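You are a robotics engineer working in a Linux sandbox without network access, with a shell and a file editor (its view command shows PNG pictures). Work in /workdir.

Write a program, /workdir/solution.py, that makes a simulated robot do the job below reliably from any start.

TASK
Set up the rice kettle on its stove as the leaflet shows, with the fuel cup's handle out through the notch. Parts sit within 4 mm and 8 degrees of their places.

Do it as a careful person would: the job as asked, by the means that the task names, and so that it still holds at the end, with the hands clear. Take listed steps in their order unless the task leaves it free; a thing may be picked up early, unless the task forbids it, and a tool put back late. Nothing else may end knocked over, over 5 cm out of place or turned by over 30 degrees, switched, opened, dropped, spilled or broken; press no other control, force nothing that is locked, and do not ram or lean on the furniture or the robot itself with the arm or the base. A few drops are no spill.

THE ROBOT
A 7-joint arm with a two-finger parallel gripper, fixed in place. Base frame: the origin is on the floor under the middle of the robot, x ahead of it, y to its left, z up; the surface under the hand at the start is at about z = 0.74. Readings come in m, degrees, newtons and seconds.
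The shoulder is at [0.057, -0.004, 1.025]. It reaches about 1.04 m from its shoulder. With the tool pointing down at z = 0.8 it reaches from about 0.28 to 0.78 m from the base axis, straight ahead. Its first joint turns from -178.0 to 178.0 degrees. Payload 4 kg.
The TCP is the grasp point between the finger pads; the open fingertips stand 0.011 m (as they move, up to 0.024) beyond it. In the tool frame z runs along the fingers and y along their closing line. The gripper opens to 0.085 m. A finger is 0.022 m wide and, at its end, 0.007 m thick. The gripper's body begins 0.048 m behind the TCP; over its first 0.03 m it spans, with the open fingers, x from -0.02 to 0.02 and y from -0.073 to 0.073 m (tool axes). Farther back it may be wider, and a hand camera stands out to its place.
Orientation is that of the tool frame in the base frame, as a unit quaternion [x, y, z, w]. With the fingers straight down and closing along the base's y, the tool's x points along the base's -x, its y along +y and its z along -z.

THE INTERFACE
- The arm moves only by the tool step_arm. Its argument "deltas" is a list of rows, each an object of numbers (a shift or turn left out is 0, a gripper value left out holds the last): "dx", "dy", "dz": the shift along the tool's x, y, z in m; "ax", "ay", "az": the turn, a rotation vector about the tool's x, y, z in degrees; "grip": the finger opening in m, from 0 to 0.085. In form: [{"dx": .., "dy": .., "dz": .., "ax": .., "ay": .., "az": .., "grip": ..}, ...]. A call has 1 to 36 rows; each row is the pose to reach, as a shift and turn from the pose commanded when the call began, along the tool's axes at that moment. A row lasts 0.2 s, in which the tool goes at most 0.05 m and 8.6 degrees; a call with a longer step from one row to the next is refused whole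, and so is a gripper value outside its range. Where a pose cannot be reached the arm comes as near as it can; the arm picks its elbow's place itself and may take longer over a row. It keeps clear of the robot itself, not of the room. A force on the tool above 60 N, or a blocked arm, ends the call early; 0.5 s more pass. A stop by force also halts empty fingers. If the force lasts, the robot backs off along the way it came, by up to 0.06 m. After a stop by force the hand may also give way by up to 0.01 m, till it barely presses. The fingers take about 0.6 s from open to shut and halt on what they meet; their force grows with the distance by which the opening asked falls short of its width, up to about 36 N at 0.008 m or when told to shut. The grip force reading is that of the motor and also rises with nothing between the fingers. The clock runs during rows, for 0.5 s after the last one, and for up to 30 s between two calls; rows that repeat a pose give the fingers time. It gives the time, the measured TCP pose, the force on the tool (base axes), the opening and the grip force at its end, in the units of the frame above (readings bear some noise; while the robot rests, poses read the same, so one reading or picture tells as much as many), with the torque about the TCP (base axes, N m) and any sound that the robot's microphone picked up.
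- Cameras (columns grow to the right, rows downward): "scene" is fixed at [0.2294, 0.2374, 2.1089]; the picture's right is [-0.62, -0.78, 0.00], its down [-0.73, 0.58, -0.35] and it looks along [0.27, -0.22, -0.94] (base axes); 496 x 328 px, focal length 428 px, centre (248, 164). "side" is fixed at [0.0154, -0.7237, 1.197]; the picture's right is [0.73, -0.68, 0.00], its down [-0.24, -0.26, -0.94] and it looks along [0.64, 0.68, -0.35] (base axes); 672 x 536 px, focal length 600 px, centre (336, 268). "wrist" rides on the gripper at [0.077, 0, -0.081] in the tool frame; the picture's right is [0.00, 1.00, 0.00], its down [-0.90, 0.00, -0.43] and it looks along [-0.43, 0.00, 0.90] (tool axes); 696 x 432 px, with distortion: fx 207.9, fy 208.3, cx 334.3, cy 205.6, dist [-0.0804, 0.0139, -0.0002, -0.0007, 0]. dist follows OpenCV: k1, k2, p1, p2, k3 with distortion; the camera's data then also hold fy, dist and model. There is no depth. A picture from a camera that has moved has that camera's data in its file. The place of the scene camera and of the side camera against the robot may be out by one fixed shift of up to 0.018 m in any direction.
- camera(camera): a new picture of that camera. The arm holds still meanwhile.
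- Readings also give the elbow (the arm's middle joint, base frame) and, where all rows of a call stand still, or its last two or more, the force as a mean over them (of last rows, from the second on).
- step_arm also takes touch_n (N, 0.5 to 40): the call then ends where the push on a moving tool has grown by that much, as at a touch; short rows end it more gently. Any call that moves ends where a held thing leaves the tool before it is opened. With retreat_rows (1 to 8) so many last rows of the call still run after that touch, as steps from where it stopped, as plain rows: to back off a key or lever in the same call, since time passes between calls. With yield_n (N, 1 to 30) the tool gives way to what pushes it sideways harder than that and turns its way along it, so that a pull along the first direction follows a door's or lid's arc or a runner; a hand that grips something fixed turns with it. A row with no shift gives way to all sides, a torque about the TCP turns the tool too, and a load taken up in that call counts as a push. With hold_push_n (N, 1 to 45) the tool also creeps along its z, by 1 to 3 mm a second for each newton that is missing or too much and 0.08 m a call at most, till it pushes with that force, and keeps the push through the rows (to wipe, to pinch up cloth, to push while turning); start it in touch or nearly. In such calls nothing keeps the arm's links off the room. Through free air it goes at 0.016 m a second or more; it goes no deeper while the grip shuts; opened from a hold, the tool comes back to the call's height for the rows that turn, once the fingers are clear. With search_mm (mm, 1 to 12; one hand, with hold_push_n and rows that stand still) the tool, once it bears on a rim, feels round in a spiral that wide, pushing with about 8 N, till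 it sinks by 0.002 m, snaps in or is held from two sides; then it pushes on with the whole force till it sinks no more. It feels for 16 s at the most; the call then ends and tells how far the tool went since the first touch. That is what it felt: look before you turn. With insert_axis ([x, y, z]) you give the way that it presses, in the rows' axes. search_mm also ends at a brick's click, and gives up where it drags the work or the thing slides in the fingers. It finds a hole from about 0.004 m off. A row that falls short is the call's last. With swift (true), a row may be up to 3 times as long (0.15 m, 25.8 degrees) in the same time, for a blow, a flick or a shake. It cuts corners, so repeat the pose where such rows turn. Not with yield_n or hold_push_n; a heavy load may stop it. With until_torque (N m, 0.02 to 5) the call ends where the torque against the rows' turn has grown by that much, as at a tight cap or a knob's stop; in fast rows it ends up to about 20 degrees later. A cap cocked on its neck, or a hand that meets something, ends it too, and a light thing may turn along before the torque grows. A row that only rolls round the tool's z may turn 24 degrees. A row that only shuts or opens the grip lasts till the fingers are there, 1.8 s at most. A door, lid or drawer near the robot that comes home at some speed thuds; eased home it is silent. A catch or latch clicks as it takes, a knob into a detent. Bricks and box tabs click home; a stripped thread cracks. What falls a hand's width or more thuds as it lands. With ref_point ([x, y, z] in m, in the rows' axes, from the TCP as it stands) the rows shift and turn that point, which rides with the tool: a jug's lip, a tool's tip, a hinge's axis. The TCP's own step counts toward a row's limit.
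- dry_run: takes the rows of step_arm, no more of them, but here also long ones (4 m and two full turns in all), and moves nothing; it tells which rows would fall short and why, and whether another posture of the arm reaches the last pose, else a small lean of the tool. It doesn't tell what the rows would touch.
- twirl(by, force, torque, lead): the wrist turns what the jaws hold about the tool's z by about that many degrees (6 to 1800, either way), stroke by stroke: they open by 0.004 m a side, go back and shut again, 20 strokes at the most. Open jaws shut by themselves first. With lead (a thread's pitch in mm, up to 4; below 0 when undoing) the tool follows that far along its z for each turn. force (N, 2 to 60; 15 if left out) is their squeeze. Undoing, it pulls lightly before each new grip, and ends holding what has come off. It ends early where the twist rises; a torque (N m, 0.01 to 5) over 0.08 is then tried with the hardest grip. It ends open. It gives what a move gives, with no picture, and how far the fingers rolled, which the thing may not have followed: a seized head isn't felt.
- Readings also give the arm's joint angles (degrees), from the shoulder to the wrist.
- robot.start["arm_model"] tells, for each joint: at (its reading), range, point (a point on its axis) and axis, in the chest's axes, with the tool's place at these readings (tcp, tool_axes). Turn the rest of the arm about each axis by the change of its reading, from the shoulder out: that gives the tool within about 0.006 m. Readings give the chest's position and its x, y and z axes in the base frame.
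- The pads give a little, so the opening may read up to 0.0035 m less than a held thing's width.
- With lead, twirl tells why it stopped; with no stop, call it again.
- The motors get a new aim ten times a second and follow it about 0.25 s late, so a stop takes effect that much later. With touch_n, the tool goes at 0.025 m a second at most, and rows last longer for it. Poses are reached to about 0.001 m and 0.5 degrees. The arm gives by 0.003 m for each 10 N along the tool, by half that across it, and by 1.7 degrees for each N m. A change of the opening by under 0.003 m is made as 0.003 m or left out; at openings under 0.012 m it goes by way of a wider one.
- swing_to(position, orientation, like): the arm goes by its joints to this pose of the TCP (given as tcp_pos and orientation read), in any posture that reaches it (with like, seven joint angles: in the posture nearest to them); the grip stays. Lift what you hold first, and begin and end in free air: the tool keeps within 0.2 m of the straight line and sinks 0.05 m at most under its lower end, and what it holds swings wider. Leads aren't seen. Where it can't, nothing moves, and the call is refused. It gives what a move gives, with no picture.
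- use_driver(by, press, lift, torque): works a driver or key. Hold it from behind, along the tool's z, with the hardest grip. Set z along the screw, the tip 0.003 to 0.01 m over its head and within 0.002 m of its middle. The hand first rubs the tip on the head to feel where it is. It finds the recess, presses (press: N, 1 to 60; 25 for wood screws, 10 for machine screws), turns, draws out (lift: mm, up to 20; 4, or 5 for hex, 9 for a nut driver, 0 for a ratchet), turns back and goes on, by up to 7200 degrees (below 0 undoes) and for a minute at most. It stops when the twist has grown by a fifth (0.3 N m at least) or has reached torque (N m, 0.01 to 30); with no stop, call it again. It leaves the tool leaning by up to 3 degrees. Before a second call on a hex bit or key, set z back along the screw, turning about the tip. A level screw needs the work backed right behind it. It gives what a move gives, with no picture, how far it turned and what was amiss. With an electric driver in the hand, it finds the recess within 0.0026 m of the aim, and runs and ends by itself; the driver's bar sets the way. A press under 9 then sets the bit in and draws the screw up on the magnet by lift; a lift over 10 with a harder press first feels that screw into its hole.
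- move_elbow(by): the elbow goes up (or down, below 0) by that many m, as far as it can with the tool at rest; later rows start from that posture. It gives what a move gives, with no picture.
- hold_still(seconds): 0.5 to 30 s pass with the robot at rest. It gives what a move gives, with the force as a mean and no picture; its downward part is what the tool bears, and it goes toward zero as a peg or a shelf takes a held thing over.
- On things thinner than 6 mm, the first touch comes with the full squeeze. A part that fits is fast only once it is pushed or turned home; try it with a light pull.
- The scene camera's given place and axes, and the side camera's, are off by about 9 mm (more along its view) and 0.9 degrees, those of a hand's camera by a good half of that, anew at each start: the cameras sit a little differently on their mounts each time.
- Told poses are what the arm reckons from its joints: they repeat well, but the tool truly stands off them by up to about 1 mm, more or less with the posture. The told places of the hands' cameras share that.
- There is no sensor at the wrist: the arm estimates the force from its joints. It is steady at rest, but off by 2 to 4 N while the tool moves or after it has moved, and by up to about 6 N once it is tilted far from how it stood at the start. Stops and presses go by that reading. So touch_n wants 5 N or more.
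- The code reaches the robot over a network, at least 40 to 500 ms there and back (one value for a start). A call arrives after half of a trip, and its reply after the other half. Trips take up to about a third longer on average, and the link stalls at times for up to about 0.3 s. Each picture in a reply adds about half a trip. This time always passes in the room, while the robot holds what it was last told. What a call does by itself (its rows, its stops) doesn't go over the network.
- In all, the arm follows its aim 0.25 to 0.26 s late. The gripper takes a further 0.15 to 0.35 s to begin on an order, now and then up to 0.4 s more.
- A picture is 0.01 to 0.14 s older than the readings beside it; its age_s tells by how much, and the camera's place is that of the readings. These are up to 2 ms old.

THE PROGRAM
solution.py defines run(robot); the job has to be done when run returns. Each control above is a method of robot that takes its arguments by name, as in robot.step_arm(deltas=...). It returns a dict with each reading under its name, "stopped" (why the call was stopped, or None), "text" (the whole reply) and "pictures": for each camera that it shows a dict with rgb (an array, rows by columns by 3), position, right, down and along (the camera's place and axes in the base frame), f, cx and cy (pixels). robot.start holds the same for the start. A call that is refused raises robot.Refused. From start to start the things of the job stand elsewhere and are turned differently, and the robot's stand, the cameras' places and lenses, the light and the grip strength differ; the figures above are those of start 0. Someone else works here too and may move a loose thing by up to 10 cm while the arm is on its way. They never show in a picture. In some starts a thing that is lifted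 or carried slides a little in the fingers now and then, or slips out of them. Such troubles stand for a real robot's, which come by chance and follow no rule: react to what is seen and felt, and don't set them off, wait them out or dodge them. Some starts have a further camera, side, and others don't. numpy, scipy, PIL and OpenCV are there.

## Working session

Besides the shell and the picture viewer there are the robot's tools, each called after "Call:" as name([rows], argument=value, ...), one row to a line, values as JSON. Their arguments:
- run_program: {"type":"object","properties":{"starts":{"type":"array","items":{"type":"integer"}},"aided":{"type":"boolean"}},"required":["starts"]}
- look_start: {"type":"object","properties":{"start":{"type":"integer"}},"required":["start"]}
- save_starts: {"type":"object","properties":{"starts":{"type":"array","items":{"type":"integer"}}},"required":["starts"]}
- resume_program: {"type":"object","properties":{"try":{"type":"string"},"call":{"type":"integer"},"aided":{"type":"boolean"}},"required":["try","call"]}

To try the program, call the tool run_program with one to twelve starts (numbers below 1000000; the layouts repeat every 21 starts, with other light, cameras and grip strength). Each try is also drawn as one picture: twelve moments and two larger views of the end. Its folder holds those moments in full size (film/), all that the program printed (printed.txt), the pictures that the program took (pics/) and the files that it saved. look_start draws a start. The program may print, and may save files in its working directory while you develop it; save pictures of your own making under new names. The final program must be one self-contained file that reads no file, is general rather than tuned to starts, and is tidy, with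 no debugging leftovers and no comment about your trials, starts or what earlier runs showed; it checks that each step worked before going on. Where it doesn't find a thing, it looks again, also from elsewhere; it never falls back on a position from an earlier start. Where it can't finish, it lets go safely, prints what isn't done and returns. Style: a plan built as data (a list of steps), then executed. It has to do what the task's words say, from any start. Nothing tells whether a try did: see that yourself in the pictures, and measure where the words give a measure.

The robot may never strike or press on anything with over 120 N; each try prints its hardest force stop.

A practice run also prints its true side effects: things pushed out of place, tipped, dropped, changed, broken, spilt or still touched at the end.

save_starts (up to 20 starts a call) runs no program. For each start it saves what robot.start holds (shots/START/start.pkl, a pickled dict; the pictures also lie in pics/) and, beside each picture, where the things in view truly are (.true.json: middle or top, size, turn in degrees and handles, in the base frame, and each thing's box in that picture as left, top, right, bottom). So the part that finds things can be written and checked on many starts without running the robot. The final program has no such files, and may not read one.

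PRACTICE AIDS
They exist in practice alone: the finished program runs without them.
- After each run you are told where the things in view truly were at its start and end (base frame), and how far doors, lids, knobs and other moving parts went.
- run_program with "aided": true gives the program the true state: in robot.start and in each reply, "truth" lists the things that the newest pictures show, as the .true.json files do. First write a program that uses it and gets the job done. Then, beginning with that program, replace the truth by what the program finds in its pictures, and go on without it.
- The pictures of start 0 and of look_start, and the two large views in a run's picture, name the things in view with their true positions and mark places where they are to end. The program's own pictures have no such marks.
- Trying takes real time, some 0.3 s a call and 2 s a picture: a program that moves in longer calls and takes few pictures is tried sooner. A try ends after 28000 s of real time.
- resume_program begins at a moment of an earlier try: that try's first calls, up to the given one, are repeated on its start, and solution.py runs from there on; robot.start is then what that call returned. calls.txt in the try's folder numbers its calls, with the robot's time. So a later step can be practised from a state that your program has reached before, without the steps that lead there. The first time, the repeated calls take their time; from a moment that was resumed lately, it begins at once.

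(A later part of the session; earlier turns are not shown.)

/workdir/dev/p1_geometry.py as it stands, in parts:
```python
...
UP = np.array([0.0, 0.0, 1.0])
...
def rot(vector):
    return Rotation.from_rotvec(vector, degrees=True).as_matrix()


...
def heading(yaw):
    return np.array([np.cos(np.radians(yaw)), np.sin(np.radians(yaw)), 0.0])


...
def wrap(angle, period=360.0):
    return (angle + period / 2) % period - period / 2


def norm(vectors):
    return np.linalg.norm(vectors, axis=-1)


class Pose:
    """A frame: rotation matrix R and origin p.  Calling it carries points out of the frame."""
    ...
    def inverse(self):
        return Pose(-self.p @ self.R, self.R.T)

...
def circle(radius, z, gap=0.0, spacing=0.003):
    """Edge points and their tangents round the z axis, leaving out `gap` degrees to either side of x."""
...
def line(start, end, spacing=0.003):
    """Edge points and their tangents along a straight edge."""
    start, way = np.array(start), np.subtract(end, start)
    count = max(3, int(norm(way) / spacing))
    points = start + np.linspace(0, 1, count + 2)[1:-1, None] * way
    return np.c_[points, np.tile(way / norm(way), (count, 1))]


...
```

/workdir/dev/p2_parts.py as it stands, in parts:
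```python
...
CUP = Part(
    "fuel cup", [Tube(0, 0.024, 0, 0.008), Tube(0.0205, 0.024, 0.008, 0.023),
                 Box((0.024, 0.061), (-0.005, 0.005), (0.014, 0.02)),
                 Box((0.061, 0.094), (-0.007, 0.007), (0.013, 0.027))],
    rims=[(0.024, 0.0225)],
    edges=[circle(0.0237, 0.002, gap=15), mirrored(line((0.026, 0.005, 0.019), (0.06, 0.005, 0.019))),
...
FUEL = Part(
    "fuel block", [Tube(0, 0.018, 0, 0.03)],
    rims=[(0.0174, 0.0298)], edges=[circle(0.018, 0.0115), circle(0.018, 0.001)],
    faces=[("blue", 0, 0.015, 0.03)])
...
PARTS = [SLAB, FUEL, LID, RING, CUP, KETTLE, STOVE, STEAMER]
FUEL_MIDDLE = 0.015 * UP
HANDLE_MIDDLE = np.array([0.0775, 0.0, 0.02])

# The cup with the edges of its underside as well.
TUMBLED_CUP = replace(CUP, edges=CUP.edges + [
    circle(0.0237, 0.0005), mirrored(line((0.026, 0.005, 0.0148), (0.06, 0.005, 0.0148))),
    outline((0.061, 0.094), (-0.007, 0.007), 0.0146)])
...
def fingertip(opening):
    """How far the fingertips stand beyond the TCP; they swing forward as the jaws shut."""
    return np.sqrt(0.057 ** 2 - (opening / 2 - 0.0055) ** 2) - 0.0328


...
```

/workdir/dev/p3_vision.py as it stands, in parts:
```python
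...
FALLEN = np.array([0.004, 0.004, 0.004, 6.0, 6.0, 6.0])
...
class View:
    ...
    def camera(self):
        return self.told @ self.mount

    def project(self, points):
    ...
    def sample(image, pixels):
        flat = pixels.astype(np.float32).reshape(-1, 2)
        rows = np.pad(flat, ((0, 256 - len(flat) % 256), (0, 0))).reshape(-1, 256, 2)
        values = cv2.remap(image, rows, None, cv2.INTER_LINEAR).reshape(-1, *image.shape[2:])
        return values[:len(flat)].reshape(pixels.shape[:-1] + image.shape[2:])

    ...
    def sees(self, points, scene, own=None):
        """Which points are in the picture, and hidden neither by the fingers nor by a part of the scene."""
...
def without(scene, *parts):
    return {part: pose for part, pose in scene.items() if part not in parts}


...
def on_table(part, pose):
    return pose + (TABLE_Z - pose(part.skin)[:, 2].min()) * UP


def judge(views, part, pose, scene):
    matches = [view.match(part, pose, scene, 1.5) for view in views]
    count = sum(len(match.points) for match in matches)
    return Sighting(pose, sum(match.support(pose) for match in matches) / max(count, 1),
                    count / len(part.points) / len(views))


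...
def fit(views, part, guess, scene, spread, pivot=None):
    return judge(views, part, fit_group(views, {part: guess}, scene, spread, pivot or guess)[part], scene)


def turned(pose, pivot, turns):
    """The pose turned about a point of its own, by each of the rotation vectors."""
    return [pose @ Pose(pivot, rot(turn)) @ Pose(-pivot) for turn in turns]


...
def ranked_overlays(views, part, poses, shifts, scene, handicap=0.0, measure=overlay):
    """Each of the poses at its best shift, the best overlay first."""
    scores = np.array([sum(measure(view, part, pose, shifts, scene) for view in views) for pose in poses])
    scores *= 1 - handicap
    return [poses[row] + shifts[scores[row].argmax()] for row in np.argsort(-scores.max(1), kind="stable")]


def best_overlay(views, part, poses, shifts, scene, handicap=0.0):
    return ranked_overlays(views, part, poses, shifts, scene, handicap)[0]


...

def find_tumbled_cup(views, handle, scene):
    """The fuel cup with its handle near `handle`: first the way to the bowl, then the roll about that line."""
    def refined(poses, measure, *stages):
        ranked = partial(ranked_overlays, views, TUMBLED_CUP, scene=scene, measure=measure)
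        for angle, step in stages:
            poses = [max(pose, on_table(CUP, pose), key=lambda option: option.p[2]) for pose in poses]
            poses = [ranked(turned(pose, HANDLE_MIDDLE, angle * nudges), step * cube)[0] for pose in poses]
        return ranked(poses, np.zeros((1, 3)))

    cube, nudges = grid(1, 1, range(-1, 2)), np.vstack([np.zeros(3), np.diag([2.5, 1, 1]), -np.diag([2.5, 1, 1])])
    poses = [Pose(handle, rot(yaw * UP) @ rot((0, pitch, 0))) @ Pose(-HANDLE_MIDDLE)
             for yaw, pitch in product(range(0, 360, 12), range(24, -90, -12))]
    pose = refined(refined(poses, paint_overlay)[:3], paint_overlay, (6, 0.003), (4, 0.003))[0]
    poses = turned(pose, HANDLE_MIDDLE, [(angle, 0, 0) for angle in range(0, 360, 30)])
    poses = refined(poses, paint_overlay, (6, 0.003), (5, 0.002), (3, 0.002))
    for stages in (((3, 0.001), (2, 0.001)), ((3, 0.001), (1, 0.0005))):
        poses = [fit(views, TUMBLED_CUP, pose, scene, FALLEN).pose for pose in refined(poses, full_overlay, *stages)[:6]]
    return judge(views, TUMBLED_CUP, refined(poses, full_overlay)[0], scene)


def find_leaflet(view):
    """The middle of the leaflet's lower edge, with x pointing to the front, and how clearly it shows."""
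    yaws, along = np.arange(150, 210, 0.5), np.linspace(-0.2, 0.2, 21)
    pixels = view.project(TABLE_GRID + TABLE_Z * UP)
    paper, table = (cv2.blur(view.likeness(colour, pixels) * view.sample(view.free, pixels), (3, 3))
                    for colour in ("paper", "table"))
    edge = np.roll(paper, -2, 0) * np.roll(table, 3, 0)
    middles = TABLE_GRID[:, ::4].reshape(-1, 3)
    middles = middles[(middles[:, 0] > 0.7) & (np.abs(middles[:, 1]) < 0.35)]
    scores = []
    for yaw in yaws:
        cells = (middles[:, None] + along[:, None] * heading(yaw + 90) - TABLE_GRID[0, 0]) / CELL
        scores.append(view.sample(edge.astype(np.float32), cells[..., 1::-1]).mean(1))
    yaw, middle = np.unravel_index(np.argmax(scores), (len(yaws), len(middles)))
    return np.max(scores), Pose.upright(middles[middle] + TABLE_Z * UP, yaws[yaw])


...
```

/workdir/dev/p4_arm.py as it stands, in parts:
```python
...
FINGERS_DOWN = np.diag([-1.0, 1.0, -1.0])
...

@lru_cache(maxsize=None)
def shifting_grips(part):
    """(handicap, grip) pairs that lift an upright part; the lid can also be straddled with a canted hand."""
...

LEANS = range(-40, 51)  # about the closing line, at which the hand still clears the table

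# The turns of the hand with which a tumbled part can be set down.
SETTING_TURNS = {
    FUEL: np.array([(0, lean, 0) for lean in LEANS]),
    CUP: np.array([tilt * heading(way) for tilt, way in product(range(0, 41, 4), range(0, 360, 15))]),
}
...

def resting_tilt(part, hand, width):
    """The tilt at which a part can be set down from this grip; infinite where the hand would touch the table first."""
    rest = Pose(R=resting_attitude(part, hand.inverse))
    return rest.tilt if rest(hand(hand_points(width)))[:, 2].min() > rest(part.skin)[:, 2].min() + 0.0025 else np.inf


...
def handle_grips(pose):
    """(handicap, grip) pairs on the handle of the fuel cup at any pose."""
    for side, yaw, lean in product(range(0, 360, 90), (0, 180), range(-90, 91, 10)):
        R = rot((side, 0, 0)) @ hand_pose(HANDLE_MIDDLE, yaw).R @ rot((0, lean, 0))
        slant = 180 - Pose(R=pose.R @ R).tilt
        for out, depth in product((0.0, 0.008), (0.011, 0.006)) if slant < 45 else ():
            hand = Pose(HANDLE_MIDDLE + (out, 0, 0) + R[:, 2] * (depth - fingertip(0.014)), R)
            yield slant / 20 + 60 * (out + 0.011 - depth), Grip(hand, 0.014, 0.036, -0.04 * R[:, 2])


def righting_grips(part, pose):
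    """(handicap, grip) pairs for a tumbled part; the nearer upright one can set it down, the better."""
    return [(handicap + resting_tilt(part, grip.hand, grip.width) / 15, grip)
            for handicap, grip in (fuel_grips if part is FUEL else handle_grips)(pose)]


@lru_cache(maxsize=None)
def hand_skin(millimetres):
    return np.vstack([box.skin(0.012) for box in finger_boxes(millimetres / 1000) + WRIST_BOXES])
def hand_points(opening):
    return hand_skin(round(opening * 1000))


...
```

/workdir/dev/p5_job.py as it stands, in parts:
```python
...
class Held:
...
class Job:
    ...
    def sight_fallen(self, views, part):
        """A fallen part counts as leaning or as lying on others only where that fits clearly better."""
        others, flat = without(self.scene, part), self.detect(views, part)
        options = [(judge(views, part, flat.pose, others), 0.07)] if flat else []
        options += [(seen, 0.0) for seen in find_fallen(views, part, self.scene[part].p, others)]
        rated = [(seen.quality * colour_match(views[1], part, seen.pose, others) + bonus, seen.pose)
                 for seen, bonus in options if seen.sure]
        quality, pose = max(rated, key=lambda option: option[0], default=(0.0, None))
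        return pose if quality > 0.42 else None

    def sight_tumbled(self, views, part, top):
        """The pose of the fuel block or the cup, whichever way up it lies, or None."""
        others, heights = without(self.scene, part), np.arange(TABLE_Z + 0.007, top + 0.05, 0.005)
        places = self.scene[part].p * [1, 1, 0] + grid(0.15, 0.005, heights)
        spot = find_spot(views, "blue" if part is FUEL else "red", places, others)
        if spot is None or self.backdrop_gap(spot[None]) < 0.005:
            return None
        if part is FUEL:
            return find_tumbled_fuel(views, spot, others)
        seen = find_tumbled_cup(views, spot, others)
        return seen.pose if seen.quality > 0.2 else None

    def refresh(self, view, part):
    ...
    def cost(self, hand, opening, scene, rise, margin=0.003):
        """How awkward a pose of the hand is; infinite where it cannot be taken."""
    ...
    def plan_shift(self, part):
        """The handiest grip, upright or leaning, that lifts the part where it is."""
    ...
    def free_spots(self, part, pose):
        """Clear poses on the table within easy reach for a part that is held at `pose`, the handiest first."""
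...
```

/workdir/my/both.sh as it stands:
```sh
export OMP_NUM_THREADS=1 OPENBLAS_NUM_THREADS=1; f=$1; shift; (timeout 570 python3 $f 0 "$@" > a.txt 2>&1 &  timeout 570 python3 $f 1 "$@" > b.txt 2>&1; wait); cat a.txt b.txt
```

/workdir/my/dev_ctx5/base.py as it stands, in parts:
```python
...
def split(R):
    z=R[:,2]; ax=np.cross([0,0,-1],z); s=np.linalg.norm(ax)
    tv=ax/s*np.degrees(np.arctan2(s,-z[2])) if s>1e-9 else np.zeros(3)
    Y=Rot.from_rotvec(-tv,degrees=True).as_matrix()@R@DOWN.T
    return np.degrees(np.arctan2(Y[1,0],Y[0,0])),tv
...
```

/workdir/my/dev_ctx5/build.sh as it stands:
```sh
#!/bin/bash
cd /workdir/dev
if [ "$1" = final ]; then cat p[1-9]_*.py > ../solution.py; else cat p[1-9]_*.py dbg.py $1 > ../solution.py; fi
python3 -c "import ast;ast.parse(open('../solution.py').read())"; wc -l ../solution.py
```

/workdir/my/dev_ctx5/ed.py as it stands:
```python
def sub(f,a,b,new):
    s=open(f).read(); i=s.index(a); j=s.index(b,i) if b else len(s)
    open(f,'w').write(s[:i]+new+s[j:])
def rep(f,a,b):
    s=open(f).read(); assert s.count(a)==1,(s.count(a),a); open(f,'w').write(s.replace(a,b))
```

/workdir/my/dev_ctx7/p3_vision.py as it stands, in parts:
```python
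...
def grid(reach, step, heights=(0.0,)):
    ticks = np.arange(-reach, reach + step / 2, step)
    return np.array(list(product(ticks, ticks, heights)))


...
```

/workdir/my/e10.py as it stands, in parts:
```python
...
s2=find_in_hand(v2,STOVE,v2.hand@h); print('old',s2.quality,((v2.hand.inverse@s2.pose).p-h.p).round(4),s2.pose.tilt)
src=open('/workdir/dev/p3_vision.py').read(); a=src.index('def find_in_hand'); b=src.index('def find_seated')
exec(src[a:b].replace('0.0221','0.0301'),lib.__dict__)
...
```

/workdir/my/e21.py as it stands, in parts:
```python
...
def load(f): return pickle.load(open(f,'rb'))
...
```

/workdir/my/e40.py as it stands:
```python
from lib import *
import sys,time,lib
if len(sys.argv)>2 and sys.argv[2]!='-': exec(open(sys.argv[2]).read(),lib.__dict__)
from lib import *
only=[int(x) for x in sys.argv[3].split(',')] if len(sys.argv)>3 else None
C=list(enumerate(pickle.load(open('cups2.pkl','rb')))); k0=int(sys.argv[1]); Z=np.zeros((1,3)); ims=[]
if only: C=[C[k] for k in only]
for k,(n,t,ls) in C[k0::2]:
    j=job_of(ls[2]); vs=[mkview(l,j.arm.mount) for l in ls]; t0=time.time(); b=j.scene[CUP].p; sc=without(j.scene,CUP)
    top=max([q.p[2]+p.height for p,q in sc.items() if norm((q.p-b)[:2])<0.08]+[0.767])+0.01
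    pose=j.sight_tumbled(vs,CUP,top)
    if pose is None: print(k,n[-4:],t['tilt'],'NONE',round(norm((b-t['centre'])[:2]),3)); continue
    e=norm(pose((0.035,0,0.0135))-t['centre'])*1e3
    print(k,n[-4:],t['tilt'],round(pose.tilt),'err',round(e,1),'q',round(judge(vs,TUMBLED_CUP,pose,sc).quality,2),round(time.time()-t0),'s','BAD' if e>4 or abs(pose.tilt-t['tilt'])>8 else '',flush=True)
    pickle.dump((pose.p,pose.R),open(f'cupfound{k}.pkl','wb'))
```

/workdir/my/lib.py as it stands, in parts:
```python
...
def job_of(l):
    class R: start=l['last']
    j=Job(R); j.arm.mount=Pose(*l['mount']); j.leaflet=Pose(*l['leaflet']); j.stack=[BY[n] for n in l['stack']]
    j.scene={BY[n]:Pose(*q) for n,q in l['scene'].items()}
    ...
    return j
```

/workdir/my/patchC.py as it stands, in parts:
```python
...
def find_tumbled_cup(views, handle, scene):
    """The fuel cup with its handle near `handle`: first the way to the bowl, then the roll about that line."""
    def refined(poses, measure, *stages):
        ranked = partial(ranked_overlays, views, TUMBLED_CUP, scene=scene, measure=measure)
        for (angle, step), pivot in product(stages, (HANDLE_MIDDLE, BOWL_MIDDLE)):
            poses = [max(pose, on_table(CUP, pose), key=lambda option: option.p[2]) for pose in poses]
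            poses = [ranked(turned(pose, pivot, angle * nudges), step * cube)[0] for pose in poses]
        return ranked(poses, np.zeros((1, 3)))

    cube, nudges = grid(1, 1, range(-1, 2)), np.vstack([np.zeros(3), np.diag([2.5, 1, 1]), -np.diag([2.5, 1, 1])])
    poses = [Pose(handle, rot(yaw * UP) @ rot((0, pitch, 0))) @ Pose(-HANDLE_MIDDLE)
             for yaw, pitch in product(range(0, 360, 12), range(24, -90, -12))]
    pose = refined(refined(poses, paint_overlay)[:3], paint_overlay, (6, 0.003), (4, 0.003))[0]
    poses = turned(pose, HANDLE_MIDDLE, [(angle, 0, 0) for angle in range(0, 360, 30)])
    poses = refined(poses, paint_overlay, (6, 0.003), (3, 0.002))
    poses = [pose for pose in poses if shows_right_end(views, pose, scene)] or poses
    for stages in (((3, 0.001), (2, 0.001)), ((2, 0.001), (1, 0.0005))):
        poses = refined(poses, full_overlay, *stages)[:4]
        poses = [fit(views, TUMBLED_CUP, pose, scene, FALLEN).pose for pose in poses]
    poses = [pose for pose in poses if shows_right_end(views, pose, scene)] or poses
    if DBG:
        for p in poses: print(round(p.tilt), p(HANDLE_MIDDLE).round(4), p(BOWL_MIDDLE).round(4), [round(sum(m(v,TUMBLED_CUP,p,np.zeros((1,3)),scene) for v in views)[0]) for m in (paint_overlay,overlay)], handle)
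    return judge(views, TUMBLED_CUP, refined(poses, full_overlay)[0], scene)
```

```bash
cd /workdir/dev && cat ed.py && python3 - <<'E'
import re
s=open('p3_vision.py').read()
a=s.index('def find_tumbled_cup'); b=s.index('def find_leaflet')
new='''def right_side_up(views, pose, scene):
    """False where a flat-lying cup is the other way up than `pose` has it: its hollow is unevenly lit, its foot not."""
    disc, votes = np.vstack([circle(radius, 0)[:, :3] for radius in (0.006, 0.012, 0.015, 0.0175)]), 0
    for view in views:
        way = pose.inverse(view.camera.p) - BOWL_MIDDLE
        points = pose(disc + 2 * (way[2] > 0) * BOWL_MIDDLE)
        points = points[view.sees(points, scene)]
        if abs(way[2]) > 0.7 * norm(way) and len(points) > 0.7 * len(disc):
            dark, light = np.percentile(view.sample(view.tints[..., 2], view.project(points)), (8, 80))
            votes += np.sign(way[2]) * np.clip(light - dark - 0.4, -0.3, 0.3)
    return votes >= 0 or 30 < pose.tilt < 150


def find_tumbled_cup(views, handle, scene):
    """The fuel cup with its handle near `handle`: first the way to the bowl, then the roll about that line."""
    def refined(poses, measure, *stages):
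        ranked = partial(ranked_overlays, views, TUMBLED_CUP, scene=scene, measure=measure)
        for (angle, step), pivot in product(stages, (HANDLE_MIDDLE, BOWL_MIDDLE)):
            poses = [max(pose, on_table(CUP, pose), key=lambda option: option.p[2]) for pose in poses]
            poses = [ranked(turned(pose, pivot, angle * nudges), step * cube)[0] for pose in poses]
        return sorted(ranked(poses, np.zeros((1, 3))), key=lambda pose: not right_side_up(views, pose, scene))

    cube, nudges = grid(1, 1, range(-1, 2)), np.vstack([np.zeros(3), np.diag([2.5, 1, 1]), -np.diag([2.5, 1, 1])])
    poses = [Pose(handle, rot(yaw * UP) @ rot((0, pitch, 0))) @ Pose(-HANDLE_MIDDLE)
             for yaw, pitch in product(range(0, 360, 12), range(24, -90, -12))]
    poses = ranked_overlays(views, TUMBLED_CUP, poses, np.zeros((1, 3)), scene, measure=paint_overlay)
    poses = [refined([pose], paint_overlay, (6, 0.003), (4, 0.003))[0] for pose in poses[:3]]
    pose = best_overlay(views, TUMBLED_CUP, poses, np.zeros((1, 3)), scene, measure=paint_overlay)
    poses = turned(pose, HANDLE_MIDDLE, [(angle, 0, 0) for angle in range(0, 360, 30)])
    poses = refined(poses, paint_overlay, (6, 0.003), (3, 0.002))
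    for stages in (((3, 0.001), (2, 0.001)), ((2, 0.001), (1, 0.0005))):
        poses = refined(poses, full_overlay, *stages)[:4]
        poses = [fit(views, TUMBLED_CUP, pose, scene, FALLEN).pose for pose in poses]
    return judge(views, TUMBLED_CUP, refined(poses, full_overlay)[0], scene)


'''
new=new.replace('''        return sorted(ranked(poses, np.zeros((1, 3))), key=lambda pose: not right_side_up(views, pose, scene))

''','''        return ranked(poses, np.zeros((1, 3)))

    def likely(poses):
        return [pose for pose in poses if right_side_up(views, pose, scene)] or poses

''').replace('''    poses = ranked_overlays(views, TUMBLED_CUP, poses, np.zeros((1, 3)), scene, measure=paint_overlay)
    poses = [refined([pose], paint_overlay, (6, 0.003), (4, 0.003))[0] for pose in poses[:3]]
    pose = best_overlay(views, TUMBLED_CUP, poses, np.zeros((1, 3)), scene, measure=paint_overlay)
''','''    pose = refined(refined(poses, paint_overlay)[:3], paint_overlay, (6, 0.003), (4, 0.003))[0]
''').replace("poses = refined(poses, full_overlay, *stages)[:4]","poses = refined(likely(poses), full_overlay, *stages)[:4]").replace("refined(poses, full_overlay)[0], scene)","refined(likely(poses), full_overlay)[0], scene)").replace('right_side_up','agrees_on_top')
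new=new.replace('"""False where a flat-lying cup is the other way up than `pose` has it: its hollow is unevenly lit, its foot not."""','"""False if the cup lies flat, but the other way up than `pose`: its hollow is unevenly lit, its foot evenly."""')
open('p3_vision.py','w').write(s[:a]+new+s[b:])
s=open('p2_parts.py').read()
s=s.replace("FUEL_MIDDLE = 0.015 * UP\n","FUEL_MIDDLE = 0.015 * UP\nBOWL_MIDDLE = 0.0115 * UP\n")
open('p2_parts.py','w').write(s)
s=open('p5_job.py').read()
old='''        quality, pose = max(rated, key=lambda option: option[0], default=(0.0, None))
        return pose if quality > 0.42 else None
'''
assert old in s
s=s.replace(old,'''        quality, pose = max(rated, key=lambda option: option[0], default=(0.0, None))
        return pose if quality > 0.42 and (part is not CUP or agrees_on_top(views, pose, others)) else None
''')
open('p5_job.py','w').write(s)
s=open('p4_arm.py').read()
s=s.replace("product((0.0, 0.008), (0.011, 0.006)) if slant < 45","product((0.0, 0.008), (0.011, 0.006, -0.002)) if slant < 45")
s=s.replace("product(range(0, 41, 4), range(0, 360, 15))","product(range(0, 45, 4), range(0, 360, 15))")
open('p4_arm.py','w').write(s)
E
awk 'length>120{print FILENAME": "FNR}' p*.py
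cd ../my; cat > e44.py <<'E'
from lib import *
import sys,time
C=list(enumerate(pickle.load(open('cups2.pkl','rb')))); k0=int(sys.argv[1])
if len(sys.argv)>2: C=[C[int(x)] for x in sys.argv[2].split(',')]
for k,(n,t,ls) in C[k0::2]:
    j=job_of(ls[2]); sc=without(j.scene,CUP); t0=time.time()
    pose=Pose(*pickle.load(open(f'cupfound{k}.pkl','rb'))); j.scene[CUP]=pose; j.fallen=CUP
    if pose.tilt<15: continue
    try: g=j.plan_shift(CUP)
    except Setback as e: print(k,round(pose.tilt),e); continue
    hand=pose@g.hand; j.held=Held(CUP,g.hand.inverse,0.014); del j.scene[CUP]
    ok=[s for s in j.free_spots(CUP,pose)[:400] if j.cost(s@g.hand,0.034,j.scene,0.08)<3]
    print(k,round(pose.tilt),'slant',round(180-hand.tilt),'tip',(g.hand((0,0,fingertip(0.014)))-HANDLE_MIDDLE).round(4),'rest',round(resting_tilt(CUP,g.hand,0.014)),'spots',len(ok),ok and (ok[0].p.round(2),round(180-(ok[0]@g.hand).tilt)),round(time.time()-t0))
E
bash both.sh e40.py - 21,22,28,29,30,17,20,25,4,5 | sort -n; bash both.sh e44.py | sort -n
```

```text
def sub(f,a,b,new):
    s=open(f).read(); i=s.index(a); j=s.index(b,i) if b else len(s)
    open(f,'w').write(s[:i]+new+s[j:])
def rep(f,a,b):
    s=open(f).read(); assert s.count(a)==1,(s.count(a),a); open(f,'w').write(s.replace(a,b))
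4 4004 90 89 err 0.9 q 0.41 21 s 
5 4005 90 90 err 1.0 q 0.57 21 s 
17 4203 18 18 err 3.5 q 0.56 21 s 
20 4204 17 16 err 6.3 q 0.49 21 s BAD
21 4205 177 168 err 8.2 q 0.46 23 s BAD
22 4205 177 175 err 0.7 q 0.62 23 s 
25 4207 18 17 err 3.8 q 0.51 22 s 
28 4208 172 173 err 1.3 q 0.59 23 s 
29 4208 172 173 err 0.3 q 0.57 22 s 
30 4208 177 174 err 1.0 q 0.64 23 s 
0 46 slant 10 tip [0.0095 0.     0.0013] rest 6 spots 135 (array([0.44, 0.25, 0.74]), 44) 2
1 47 slant 14 tip [0.0093 0.     0.0015] rest 0 spots 157 (array([0.52, 0.22, 0.74]), 40) 2
2 83 slant 8 tip [0.0095 0.0013 0.    ] rest 46 spots 152 (array([0.41, 0.4 , 0.76]), 44) 2
3 84 slant 7 tip [ 0.0095 -0.0013  0.    ] rest 46 spots 158 (array([0.52, 0.26, 0.76]), 44) 2
4 89 slant 32 tip [ 0.0087  0.0019 -0.    ] rest 46 spots 161 (array([0.54, 0.15, 0.76]), 44) 2
5 90 slant 0 tip [ 0.001  -0.0059  0.    ] rest 46 spots 0 [] 2
6 53 slant 15 tip [0.0095 0.     0.0013] rest 6 spots 116 (array([0.45, 0.25, 0.74]), 44) 2
7 44 slant 9 tip [0.0093 0.     0.0015] rest 0 spots 149 (array([0.45, 0.33, 0.74]), 40) 2
12 45 slant 7 tip [0.0093 0.     0.0015] rest 0 spots 156 (array([0.46, 0.38, 0.74]), 40) 2
13 71 slant 21 tip [-0.0046  0.     -0.0039] rest 6 spots 150 (array([0.41, 0.39, 0.74]), 44) 2
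15 118 slant 20 tip [ 0.01   -0.     -0.0003] rest 56 spots 184 (array([0.55, 0.3 , 0.76]), 44) 3
17 18 slant 2 tip [ 0.0021  0.     -0.0056] rest 0 spots 338 (array([0.41, 0.43, 0.74]), 20) 3
20 16 slant 6 tip [ 0.0099  0.     -0.0108] rest 2 spots 380 (array([0.53, 0.1 , 0.74]), 8) 3
21 168 slant 10 tip [-0.0038  0.      0.0103] rest 116 spots 228 (array([0.5 , 0.23, 0.77]), 44) 2
22 175 slant 5 tip [-0.001   0.      0.0059] rest 126 spots 227 (array([0.5 , 0.23, 0.77]), 44) 2
25 17 slant 17 tip [ 0.008  0.    -0.011] rest 0 spots 343 (array([0.46, 0.24, 0.74]), 0) 3
28 173 slant 14 tip [0.0021 0.     0.0056] rest 116 spots 227 (array([0.56, 0.24, 0.84]), 44) 2
29 173 slant 7 tip [0.001  0.     0.0059] rest 126 spots 235 (array([0.59, 0.24, 0.83]), 44) 2
30 174 slant 36 tip [ 0.0013 -0.     -0.0015] rest 96 spots 218 (array([0.54, 0.21, 0.77]), 44) 2
31 87 slant 3 tip [ 0.0097 -0.001   0.    ] rest 46 spots 160 (array([0.6 , 0.22, 0.76]), 44) 2
```

```bash
cd /workdir/dev && python3 - <<'E'
from ed import *
rep('p4_arm.py','''    return rest.tilt if rest(hand(hand_points(width)))[:, 2].min() > rest(part.skin)[:, 2].min() + 0.0025 else np.inf
''','''    lowest = min(rest(hand(hand_points(opening)))[:, 2].min() for opening in (width, width + 0.02))
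    return rest.tilt if lowest > rest(part.skin)[:, 2].min() + 0.0025 else np.inf
''')
sub('p4_arm.py','def righting_grips','@lru_cache(maxsize=None)\ndef hand_skin','''def righting_grips(part, pose):
    """(handicap, grip) pairs for a tumbled part; the nearer upright one can set it down, the better."""
    for handicap, grip in (fuel_grips if part is FUEL else handle_grips)(pose):
        tilt = resting_tilt(part, grip.hand, grip.width)
        yield handicap + tilt / 15 + 6 * (tilt > 102), grip  # beyond that it topples onto its top


''')
E
cd ../my; bash both.sh e44.py | sort -n
```

```text
0 46 slant 10 tip [0.0095 0.     0.0013] rest 6 spots 135 (array([0.44, 0.25, 0.74]), 44) 2
1 47 slant 14 tip [0.0093 0.     0.0015] rest 0 spots 157 (array([0.52, 0.22, 0.74]), 40) 2
2 83 slant 8 tip [0.0095 0.0013 0.    ] rest 46 spots 152 (array([0.41, 0.4 , 0.76]), 44) 2
3 84 slant 7 tip [ 0.0095 -0.0013  0.    ] rest 46 spots 158 (array([0.52, 0.26, 0.76]), 44) 2
4 89 slant 32 tip [ 0.0087  0.0019 -0.    ] rest 46 spots 161 (array([0.54, 0.15, 0.76]), 44) 2
5 90 slant 0 tip [-0.0003  0.002   0.    ] rest 46 spots 114 (array([0.45, 0.29, 0.76]), 44) 2
6 53 slant 15 tip [0.0095 0.     0.0013] rest 6 spots 116 (array([0.45, 0.25, 0.74]), 44) 2
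7 44 slant 9 tip [0.0093 0.     0.0015] rest 0 spots 149 (array([0.45, 0.33, 0.74]), 40) 2
12 45 slant 7 tip [0.0093 0.     0.0015] rest 0 spots 156 (array([0.46, 0.38, 0.74]), 40) 2
13 71 slant 21 tip [-0.0046  0.     -0.0039] rest 6 spots 150 (array([0.41, 0.39, 0.74]), 44) 2
15 118 slant 20 tip [ 0.01   -0.     -0.0003] rest 56 spots 184 (array([0.55, 0.3 , 0.76]), 44) 3
17 18 slant 2 tip [ 0.0021  0.     -0.0056] rest 0 spots 338 (array([0.41, 0.43, 0.74]), 20) 3
20 16 slant 6 tip [ 0.0099  0.     -0.0108] rest 2 spots 380 (array([0.53, 0.1 , 0.74]), 8) 3
21 168 slant 29 tip [-0.0071  0.      0.0084] rest 96 spots 224 (array([0.5 , 0.23, 0.77]), 44) 2
22 175 slant 5 tip [-0.001   0.      0.0059] rest 126 spots 227 (array([0.5 , 0.23, 0.77]), 44) 2
25 17 slant 17 tip [ 0.008  0.    -0.011] rest 0 spots 343 (array([0.46, 0.24, 0.74]), 0) 3
28 173 slant 34 tip [-0.0013 -0.     -0.0015] rest 96 spots 193 (array([0.56, 0.21, 0.84]), 44) 2
29 173 slant 35 tip [-0.0013 -0.     -0.0015] rest 96 spots 200 (array([0.56, 0.21, 0.84]), 44) 2
30 174 slant 36 tip [ 0.0013 -0.     -0.0015] rest 96 spots 218 (array([0.54, 0.21, 0.77]), 44) 2
31 87 slant 3 tip [ 0.0097 -0.001   0.    ] rest 46 spots 160 (array([0.6 , 0.22, 0.76]), 44) 2
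```

```bash
cd /workdir/dev && python3 - <<'E'
from ed import *
sub('p4_arm.py','# The turns of the hand with which','def resting_tilt','''TOPPLING = 100  # set down at a greater tilt, a part falls onto its top

# The turns of the hand with which a tumbled part can be set down.
SETTING_TURNS = {
    FUEL: np.array([(0, lean, 0) for lean in LEANS]),
    CUP: np.array([tilt * heading(way) for tilt, way in product(range(0, 45, 4), range(0, 360, 15))]
                  + [(0, lean, 0) for lean in range(-68, 69, 4)]),
}


def resting_attitude(part, grasp):
    """The most upright way to set down a part with this pose in the hand; the fuel block has to lie flat."""
    turns = SETTING_TURNS[part]
    attitudes = FINGERS_DOWN @ rot(turns) @ grasp.R
    tilts = np.degrees(np.arccos(np.clip(attitudes[:, 2, 2], -1, 1)))
    costs = np.abs(wrap(tilts, 90)) / 12 if part is FUEL else (tilts > TOPPLING - 4) + np.maximum(norm(turns) - 44, 0) / 50
    return attitudes[np.argmin(costs + tilts / 90 + norm(turns) / 200)]


''')
rep('p4_arm.py','''    costs = np.abs(wrap(tilts, 90)) / 12 if part is FUEL else (tilts > TOPPLING - 4) + np.maximum(norm(turns) - 44, 0) / 50
    return attitudes[np.argmin(costs + tilts / 90 + norm(turns) / 200)]
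''','''    costs = np.abs(wrap(tilts, 90)) / 12 if part is FUEL else (tilts > TOPPLING) + np.maximum(norm(turns) - 44, 0) / 50
    return attitudes[np.argmin(costs + tilts / 90 + norm(turns) / 200)]
''')
rep('p4_arm.py',"6 * (tilt > 102), grip  # beyond that it topples onto its top","6 * (tilt > TOPPLING), grip")
rep('p4_arm.py',"still clears the table\n\nTOPPLING = 100  # set","still clears the table\nTOPPLING = 98           # set")
E
awk 'length>120{print FILENAME": "FNR}' p*.py; cd ../my; bash both.sh e44.py | sort -n; cd ../dev; ./build.sh
```

```text
0 46 slant 10 tip [0.0095 0.     0.0013] rest 6 spots 135 (array([0.44, 0.25, 0.74]), 44) 2
1 47 slant 14 tip [0.0093 0.     0.0015] rest 0 spots 157 (array([0.52, 0.22, 0.74]), 40) 2
2 83 slant 8 tip [0.0095 0.0013 0.    ] rest 46 spots 152 (array([0.41, 0.4 , 0.76]), 44) 2
3 84 slant 7 tip [ 0.0095 -0.0013  0.    ] rest 46 spots 158 (array([0.52, 0.26, 0.76]), 44) 2
4 89 slant 32 tip [ 0.0087  0.0019 -0.    ] rest 46 spots 161 (array([0.54, 0.15, 0.76]), 44) 2
5 90 slant 0 tip [-0.0003  0.002   0.    ] rest 46 spots 114 (array([0.45, 0.29, 0.76]), 44) 2
6 53 slant 15 tip [0.0095 0.     0.0013] rest 6 spots 116 (array([0.45, 0.25, 0.74]), 44) 2
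7 44 slant 9 tip [0.0093 0.     0.0015] rest 0 spots 149 (array([0.45, 0.33, 0.74]), 40) 2
12 45 slant 7 tip [0.0093 0.     0.0015] rest 0 spots 156 (array([0.46, 0.38, 0.74]), 40) 2
13 71 slant 21 tip [-0.0046  0.     -0.0039] rest 6 spots 150 (array([0.41, 0.39, 0.74]), 44) 2
15 118 slant 20 tip [ 0.01   -0.     -0.0003] rest 56 spots 184 (array([0.55, 0.3 , 0.76]), 44) 3
17 18 slant 2 tip [ 0.0021  0.     -0.0056] rest 0 spots 338 (array([0.41, 0.43, 0.74]), 20) 3
20 16 slant 6 tip [ 0.0099  0.     -0.0108] rest 2 spots 380 (array([0.53, 0.1 , 0.74]), 8) 3
21 168 slant 10 tip [-0.0038  0.      0.0103] rest 96 spots 134 (array([0.5 , 0.23, 0.77]), 64) 2
22 175 slant 15 tip [ 0.0007 -0.     -0.0019] rest 96 spots 129 (array([0.5 , 0.23, 0.77]), 64) 2
25 17 slant 17 tip [ 0.008  0.    -0.011] rest 0 spots 343 (array([0.46, 0.24, 0.74]), 0) 3
28 173 slant 14 tip [0.0021 0.     0.0056] rest 96 spots 105 (array([0.56, 0.21, 0.84]), 64) 2
29 173 slant 15 tip [-0.0007 -0.     -0.0019] rest 96 spots 104 (array([0.56, 0.21, 0.84]), 64) 2
30 174 slant 16 tip [ 0.0007 -0.     -0.0019] rest 96 spots 121 (array([0.54, 0.21, 0.77]), 64) 2
31 87 slant 3 tip [ 0.0097 -0.001   0.    ] rest 46 spots 160 (array([0.6 , 0.22, 0.76]), 44) 2
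1826 ../solution.py
```

```bash
cd /workdir/dev && python3 - <<'E'
from ed import *
rep('p4_arm.py','''    costs = np.abs(wrap(tilts, 90)) / 12 if part is FUEL else (tilts > TOPPLING) + np.maximum(norm(turns) - 44, 0) / 50
''','''    if part is FUEL:
        costs = np.abs(wrap(tilts, 90)) / 12
    else:
        costs = (tilts > TOPPLING) + 2.0 * (attitudes[:, 2, 0] < -0.5) + np.maximum(norm(turns) - 44, 0) / 50
''')
rep('p4_arm.py','''"""The most upright way to set down a part with this pose in the hand; the fuel block has to lie flat."""''','''"""The most upright way to set down a part with this pose in the hand: fuel lying flat, no cup on its handle."""''')
E
awk 'length>120{print FILENAME": "FNR}' p*.py; cd ../my; bash both.sh e44.py 21,22,28,29,30,15,13,4 | sort -n; cd ../dev; ./build.sh
```

```text
4 89 slant 32 tip [ 0.0087  0.0019 -0.    ] rest 46 spots 161 (array([0.54, 0.15, 0.76]), 44) 2
13 71 slant 21 tip [-0.0046  0.     -0.0039] rest 6 spots 150 (array([0.41, 0.39, 0.74]), 44) 2
15 118 slant 20 tip [ 0.01   -0.     -0.0003] rest 56 spots 184 (array([0.55, 0.3 , 0.76]), 44) 3
21 168 slant 10 tip [-0.0038  0.      0.0103] rest 96 spots 134 (array([0.5 , 0.23, 0.77]), 64) 2
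22 175 slant 15 tip [ 0.0007 -0.     -0.0019] rest 96 spots 129 (array([0.5 , 0.23, 0.77]), 64) 2
28 173 slant 26 tip [ 0.0007 -0.     -0.0019] rest 96 spots 124 (array([0.56, 0.21, 0.77]), 64) 2
29 173 slant 26 tip [ 0.0007 -0.     -0.0019] rest 96 spots 121 (array([0.53, 0.24, 0.77]), 64) 2
30 174 slant 16 tip [ 0.0007 -0.     -0.0019] rest 96 spots 121 (array([0.54, 0.21, 0.77]), 64) 2
1829 ../solution.py
```

Call:
run_program(starts=[4205,4208], aided=true)

```text
start 4205: the program ran to its end; ended at 402 s after 163 calls; force stops 0; side effects: none; picture: runs/058_start4205/film.png
truly, at the start (base frame, m): round stove slab middle [0.524, -0.016, 0.749], turned 74.0 degrees; clay stove middle [0.445, 0.179, 0.78], turned 167.0 degrees; iron fuel cup middle [0.577, 0.361, 0.753], turned 5.0 degrees; blue fuel block middle [0.341, -0.069, 0.755], turned 171.0 degrees; iron stove ring middle [0.643, 0.176, 0.749], turned -172.0 degrees; flanged rice kettle middle [0.616, -0.198, 0.776], turned -91.0 degrees; steamer insert middle [0.634, -0.395, 0.755], turned 99.0 degrees; wooden kettle lid middle [0.746, -0.048, 0.761], turned -46.0 degrees
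truly, at the end (base frame, m): round stove slab middle [0.524, -0.016, 0.749], turned 74.0 degrees; clay stove middle [0.524, -0.017, 0.792], turned -90.0 degrees; iron fuel cup middle [0.489, -0.018, 0.773], turned -89.0 degrees; blue fuel block middle [0.341, -0.069, 0.755], turned 171.0 degrees; iron stove ring middle [0.643, 0.176, 0.749], turned -172.0 degrees; flanged rice kettle middle [0.616, -0.198, 0.776], turned -91.0 degrees; steamer insert middle [0.634, -0.395, 0.755], turned 99.0 degrees; wooden kettle lid middle [0.746, -0.048, 0.761], turned -46.0 degrees
drop fuel cup 0.075
Setback: the fuel cup slipped out of the fingers.
The rice kettle is set up.

start 4208: the program ran to its end; ended at 273 s after 134 calls; force stops 0; side effects: none; picture: runs/058_start4208/film.png
truly, at the start (base frame, m): round stove slab middle [0.678, 0.099, 0.749], turned -171.0 degrees; clay stove middle [0.45, 0.315, 0.78], turned 85.0 degrees; iron fuel cup middle [0.671, 0.45, 0.753], turned 73.0 degrees; blue fuel block middle [0.737, -0.216, 0.755], turned 62.0 degrees; iron stove ring middle [0.677, 0.29, 0.749], turned -65.0 degrees; flanged rice kettle middle [0.486, -0.207, 0.776], turned -170.0 degrees; steamer insert middle [0.415, -0.023, 0.755], turned 70.0 degrees; wooden kettle lid middle [0.63, -0.117, 0.761], turned 96.0 degrees
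truly, at the end (base frame, m): round stove slab middle [0.678, 0.099, 0.749], turned -171.0 degrees; clay stove middle [0.677, 0.098, 0.792], turned -93.0 degrees; iron fuel cup middle [0.642, 0.1, 0.773], turned -92.0 degrees; blue fuel block middle [0.737, -0.216, 0.755], turned 62.0 degrees; iron stove ring middle [0.677, 0.29, 0.749], turned -65.0 degrees; flanged rice kettle middle [0.486, -0.207, 0.776], turned -170.0 degrees; steamer insert middle [0.415, -0.023, 0.755], turned 70.0 degrees; wooden kettle lid middle [0.63, -0.117, 0.761], turned 96.0 degrees; leaflet middle [0.946, 0.072, 0.873], turned -91.0 degrees
drop fuel cup 0.101
Setback: the fuel cup slipped out of the fingers.
The rice kettle is set up.
```

```bash
cd /workdir; for s in 4205 4208; do grep -v '  pic' runs/058_start$s/trace.txt | sed -n '/DROP/,$p' | cut -c1-190; echo; done
```

```text
 57   116s DROP fuel cup [0.5311 0.0445 0.8569 y-179.5 t0.1] 0.075
 58   122s SETBACK seat the fuel cup slipped out of the fingers
 73   154s mount [-1.84  2.17  3.44] [-0.12  0.1   0.67] leaflet [0.8600 0.0000 0.7400 y-178.5 t0.0]
 73   154s     slab [0.5241 -0.0157 0.7399 y-2.2 t0.0]
 73   154s     stove [0.5237 -0.0167 0.7519 y-179.6 t0.0]
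 73   154s     fuel block [0.3407 -0.0678 0.7400 y0.0 t0.0]
 73   154s     lid [0.7455 -0.0473 0.7400 y44.1 t0.0]
 73   154s     ring [0.6424 0.1767 0.7400 y-3.5 t0.0]
 73   154s     fuel cup [0.5134 0.2198 0.7400 y174.3 t0.0]
 73   154s     kettle [0.6166 -0.1978 0.7400 y-0.0 t0.0]
 73   154s     steamer [0.6343 -0.3943 0.7400 y0.0 t0.0]
 80   169s trace fuel cup [0.5136 0.2205 0.7633 y102.7 t172.8] mid [0.5125 0.2192 0.7499] [([0.479, 0.222, 0.752], 177)] q0.66 s0.71
 84   201s refresh True fuel cup [0.5131 0.2205 0.7633 y102.4 t172.8] err [68.9 -4.5 28.3] 107.4 q0.73 s0.72
 89   208s held [-0.4 -0.5  2.7] [ 0.   2.2 -0.1] q0.71 w 0.0143  err [68.9 -5.9 27.9] 149.0
 89   208s pick fuel cup J [52, 35, 12, 117, 22, 24, -68] lean 17
 91   219s   # stopped in row 16: the force on the tool changed by as much as was asked; the commanded pose now lies on the row's line, as far along as the tool got [0.5152, 0.2472, 0.8529] 
107   272s trace fuel cup [0.4635 0.2139 0.7645 y-154.9 t89.2] mid [0.4556 0.2249 0.7647] [([0.428, 0.205, 0.758], 90)] q0.55 s0.60
110   306s refresh True fuel cup [0.4624 0.2137 0.7645 y-155.6 t89.2] err [13.9 37.  41.5] 78.4 q0.58 s0.64
115   314s held [-0.3  0.  -2.1] [0.  1.  0.3] q0.61 w 0.014  err [15.2 36.3 43.4] 79.4
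115   314s pick fuel cup J [18, 32, -14, 118, 14, 30, -7] lean 1
127   336s trace fuel cup [0.4656 0.1990 0.7400 y170.5 t0.0] mid [0.4656 0.199  0.7535] [([0.432, 0.204, 0.754], 0)] q0.36 s0.76
131   348s stack True [-0.01  0.17 -0.01]  err [-0.3  0.5 -0.1] 0.4
131   348s sits stove True [-0.4 -1.  -0. ] tilt 0.0 turn -1.1 q0.67 s0.67  err [-0.3  0.5 -0.1] 0.4
134   354s locate fuel cup [0.4658 0.1989 0.7400 y170.6 t0.0] err [-0.8  0.4 -0. ] -0.4 q0.87 s0.71
137   359s refresh True fuel cup [0.4657 0.1988 0.7400 y170.7 t0.0] err [-0.8  0.2 -0. ] -0.3 q0.87 s0.71
142   366s held [0.4 0.4 0.4] [ 0.  -0.2 -0. ] q0.92 w 0.014  err [-0.5 -0.7 -0.7] -0.3
142   366s pick fuel cup J [32, 33, 0, 116, 0, 31, -42] lean 0
144   369s held [-0.2 -0.2 -0.4] [-0.   0.2 -0. ] q0.94 w 0.014  err [-0.7 -0.1  0.1] 0.4
149   376s held [-0.5  0.3  6. ] [-0.  -1.5  0.1] q0.96 w 0.014  err [-0.7  0.6  1.6] 0.4
152   380s stack True [ 0.04 -0.56  0.  ]  err [-0.3 -0.1 -0.1] 1.1
155   388s seated fuel cup [ 0.7 -0.1  0.1] [1.3, -0.2, -1.8]
162   398s stack True [ 0.1   0.31 -0.01]  err [-0.2  0.2 -0.1] 0.1
162   398s sits fuel cup True [ 0.7 -0.9  0. ] tilt 0.0 turn 0.8 q0.54 s0.64  err [ 0.8  0.2 -0.1] -0.1
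163   402s cpu 146

 78   164s DROP fuel cup [0.6347 0.1879 0.8568 y177.0 t0.1] 0.101
 79   169s SETBACK seat the fuel cup slipped out of the fingers
 87   180s trace fuel cup [0.6233 0.1904 0.7437 y-169.5 t9.3] mid [0.6212 0.1903 0.757 ] [([0.587, 0.184, 0.751], 10)] q0.27 s0.52
 91   194s stack True [-0.14  0.11 -0.04]  err [-0.3  0.4 -0.2] -0.2
 91   194s sits stove True [-0.4 -0.9 -0. ] tilt 0.0 turn -2.7 q0.69 s0.66  err [-0.3  0.4 -0.2] -0.2
 93   197s locate fuel cup [0.6231 0.1899 0.7436 y-169.6 t9.3] err [ 1.8 -0.7 16.6] -0.6 q0.71 s0.75
 97   204s refresh True fuel cup [0.6230 0.1900 0.7436 y-169.6 t9.3] err [ 1.6 -0.6 16.6] -0.6 q0.69 s0.59
102   212s held [-0.8 -0.6  0.2] [ 0.3 -0.7 -0.1] q0.80 w 0.048  err [ 1.8  0.3 16.5] -0.5
102   212s pick fuel cup J [32, 48, 21, 85, -19, 41, -40] lean 9
104   220s   # stopped in row 16: the force on the tool changed by as much as was asked; the commanded pose now lies on the row's line, as far along as the tool got [0.5331, 0.1906, 0.7677] 
110   230s locate fuel cup [0.5327 0.1911 0.7400 y-169.7 t0.0] err [ 0.2 -0.  -0. ] 0.3 q0.83 s0.71
113   236s refresh True fuel cup [0.5328 0.1910 0.7400 y-169.7 t0.0] err [ 0.4 -0.  -0. ] 0.3 q0.86 s0.71
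118   243s held [ 0.1 -0.1  0.2] [-0.   0.  -0.1] q0.91 w 0.0141  err [-0.1  0.6 -0.1] 0.4
118   243s pick fuel cup J [29, 37, 8, 108, -7, 36, -7] lean 0
120   246s held [ 0.3 -0.2  0.5] [-0.  -0.1 -0.1] q0.91 w 0.0141  err [ 0.1 -0.1 -0.6] -0.3
123   250s stack True [ 0.24 -0.55  0.01]  err [ 0.  -0.2 -0.2] 1.0
126   259s seated fuel cup [ 0.5  0.2 -0.2] [0.0, -0.2, -2.0]
133   269s stack True [0.29 0.26 0.  ]  err [ 0.3  0.1 -0.2] 0.6
133   269s sits fuel cup True [-0.1  0.1 -0. ] tilt 0.0 turn 0.8 q0.62 s0.65  err [ 0.4 -0.1 -0.2] 0.3
134   273s cpu 35
```

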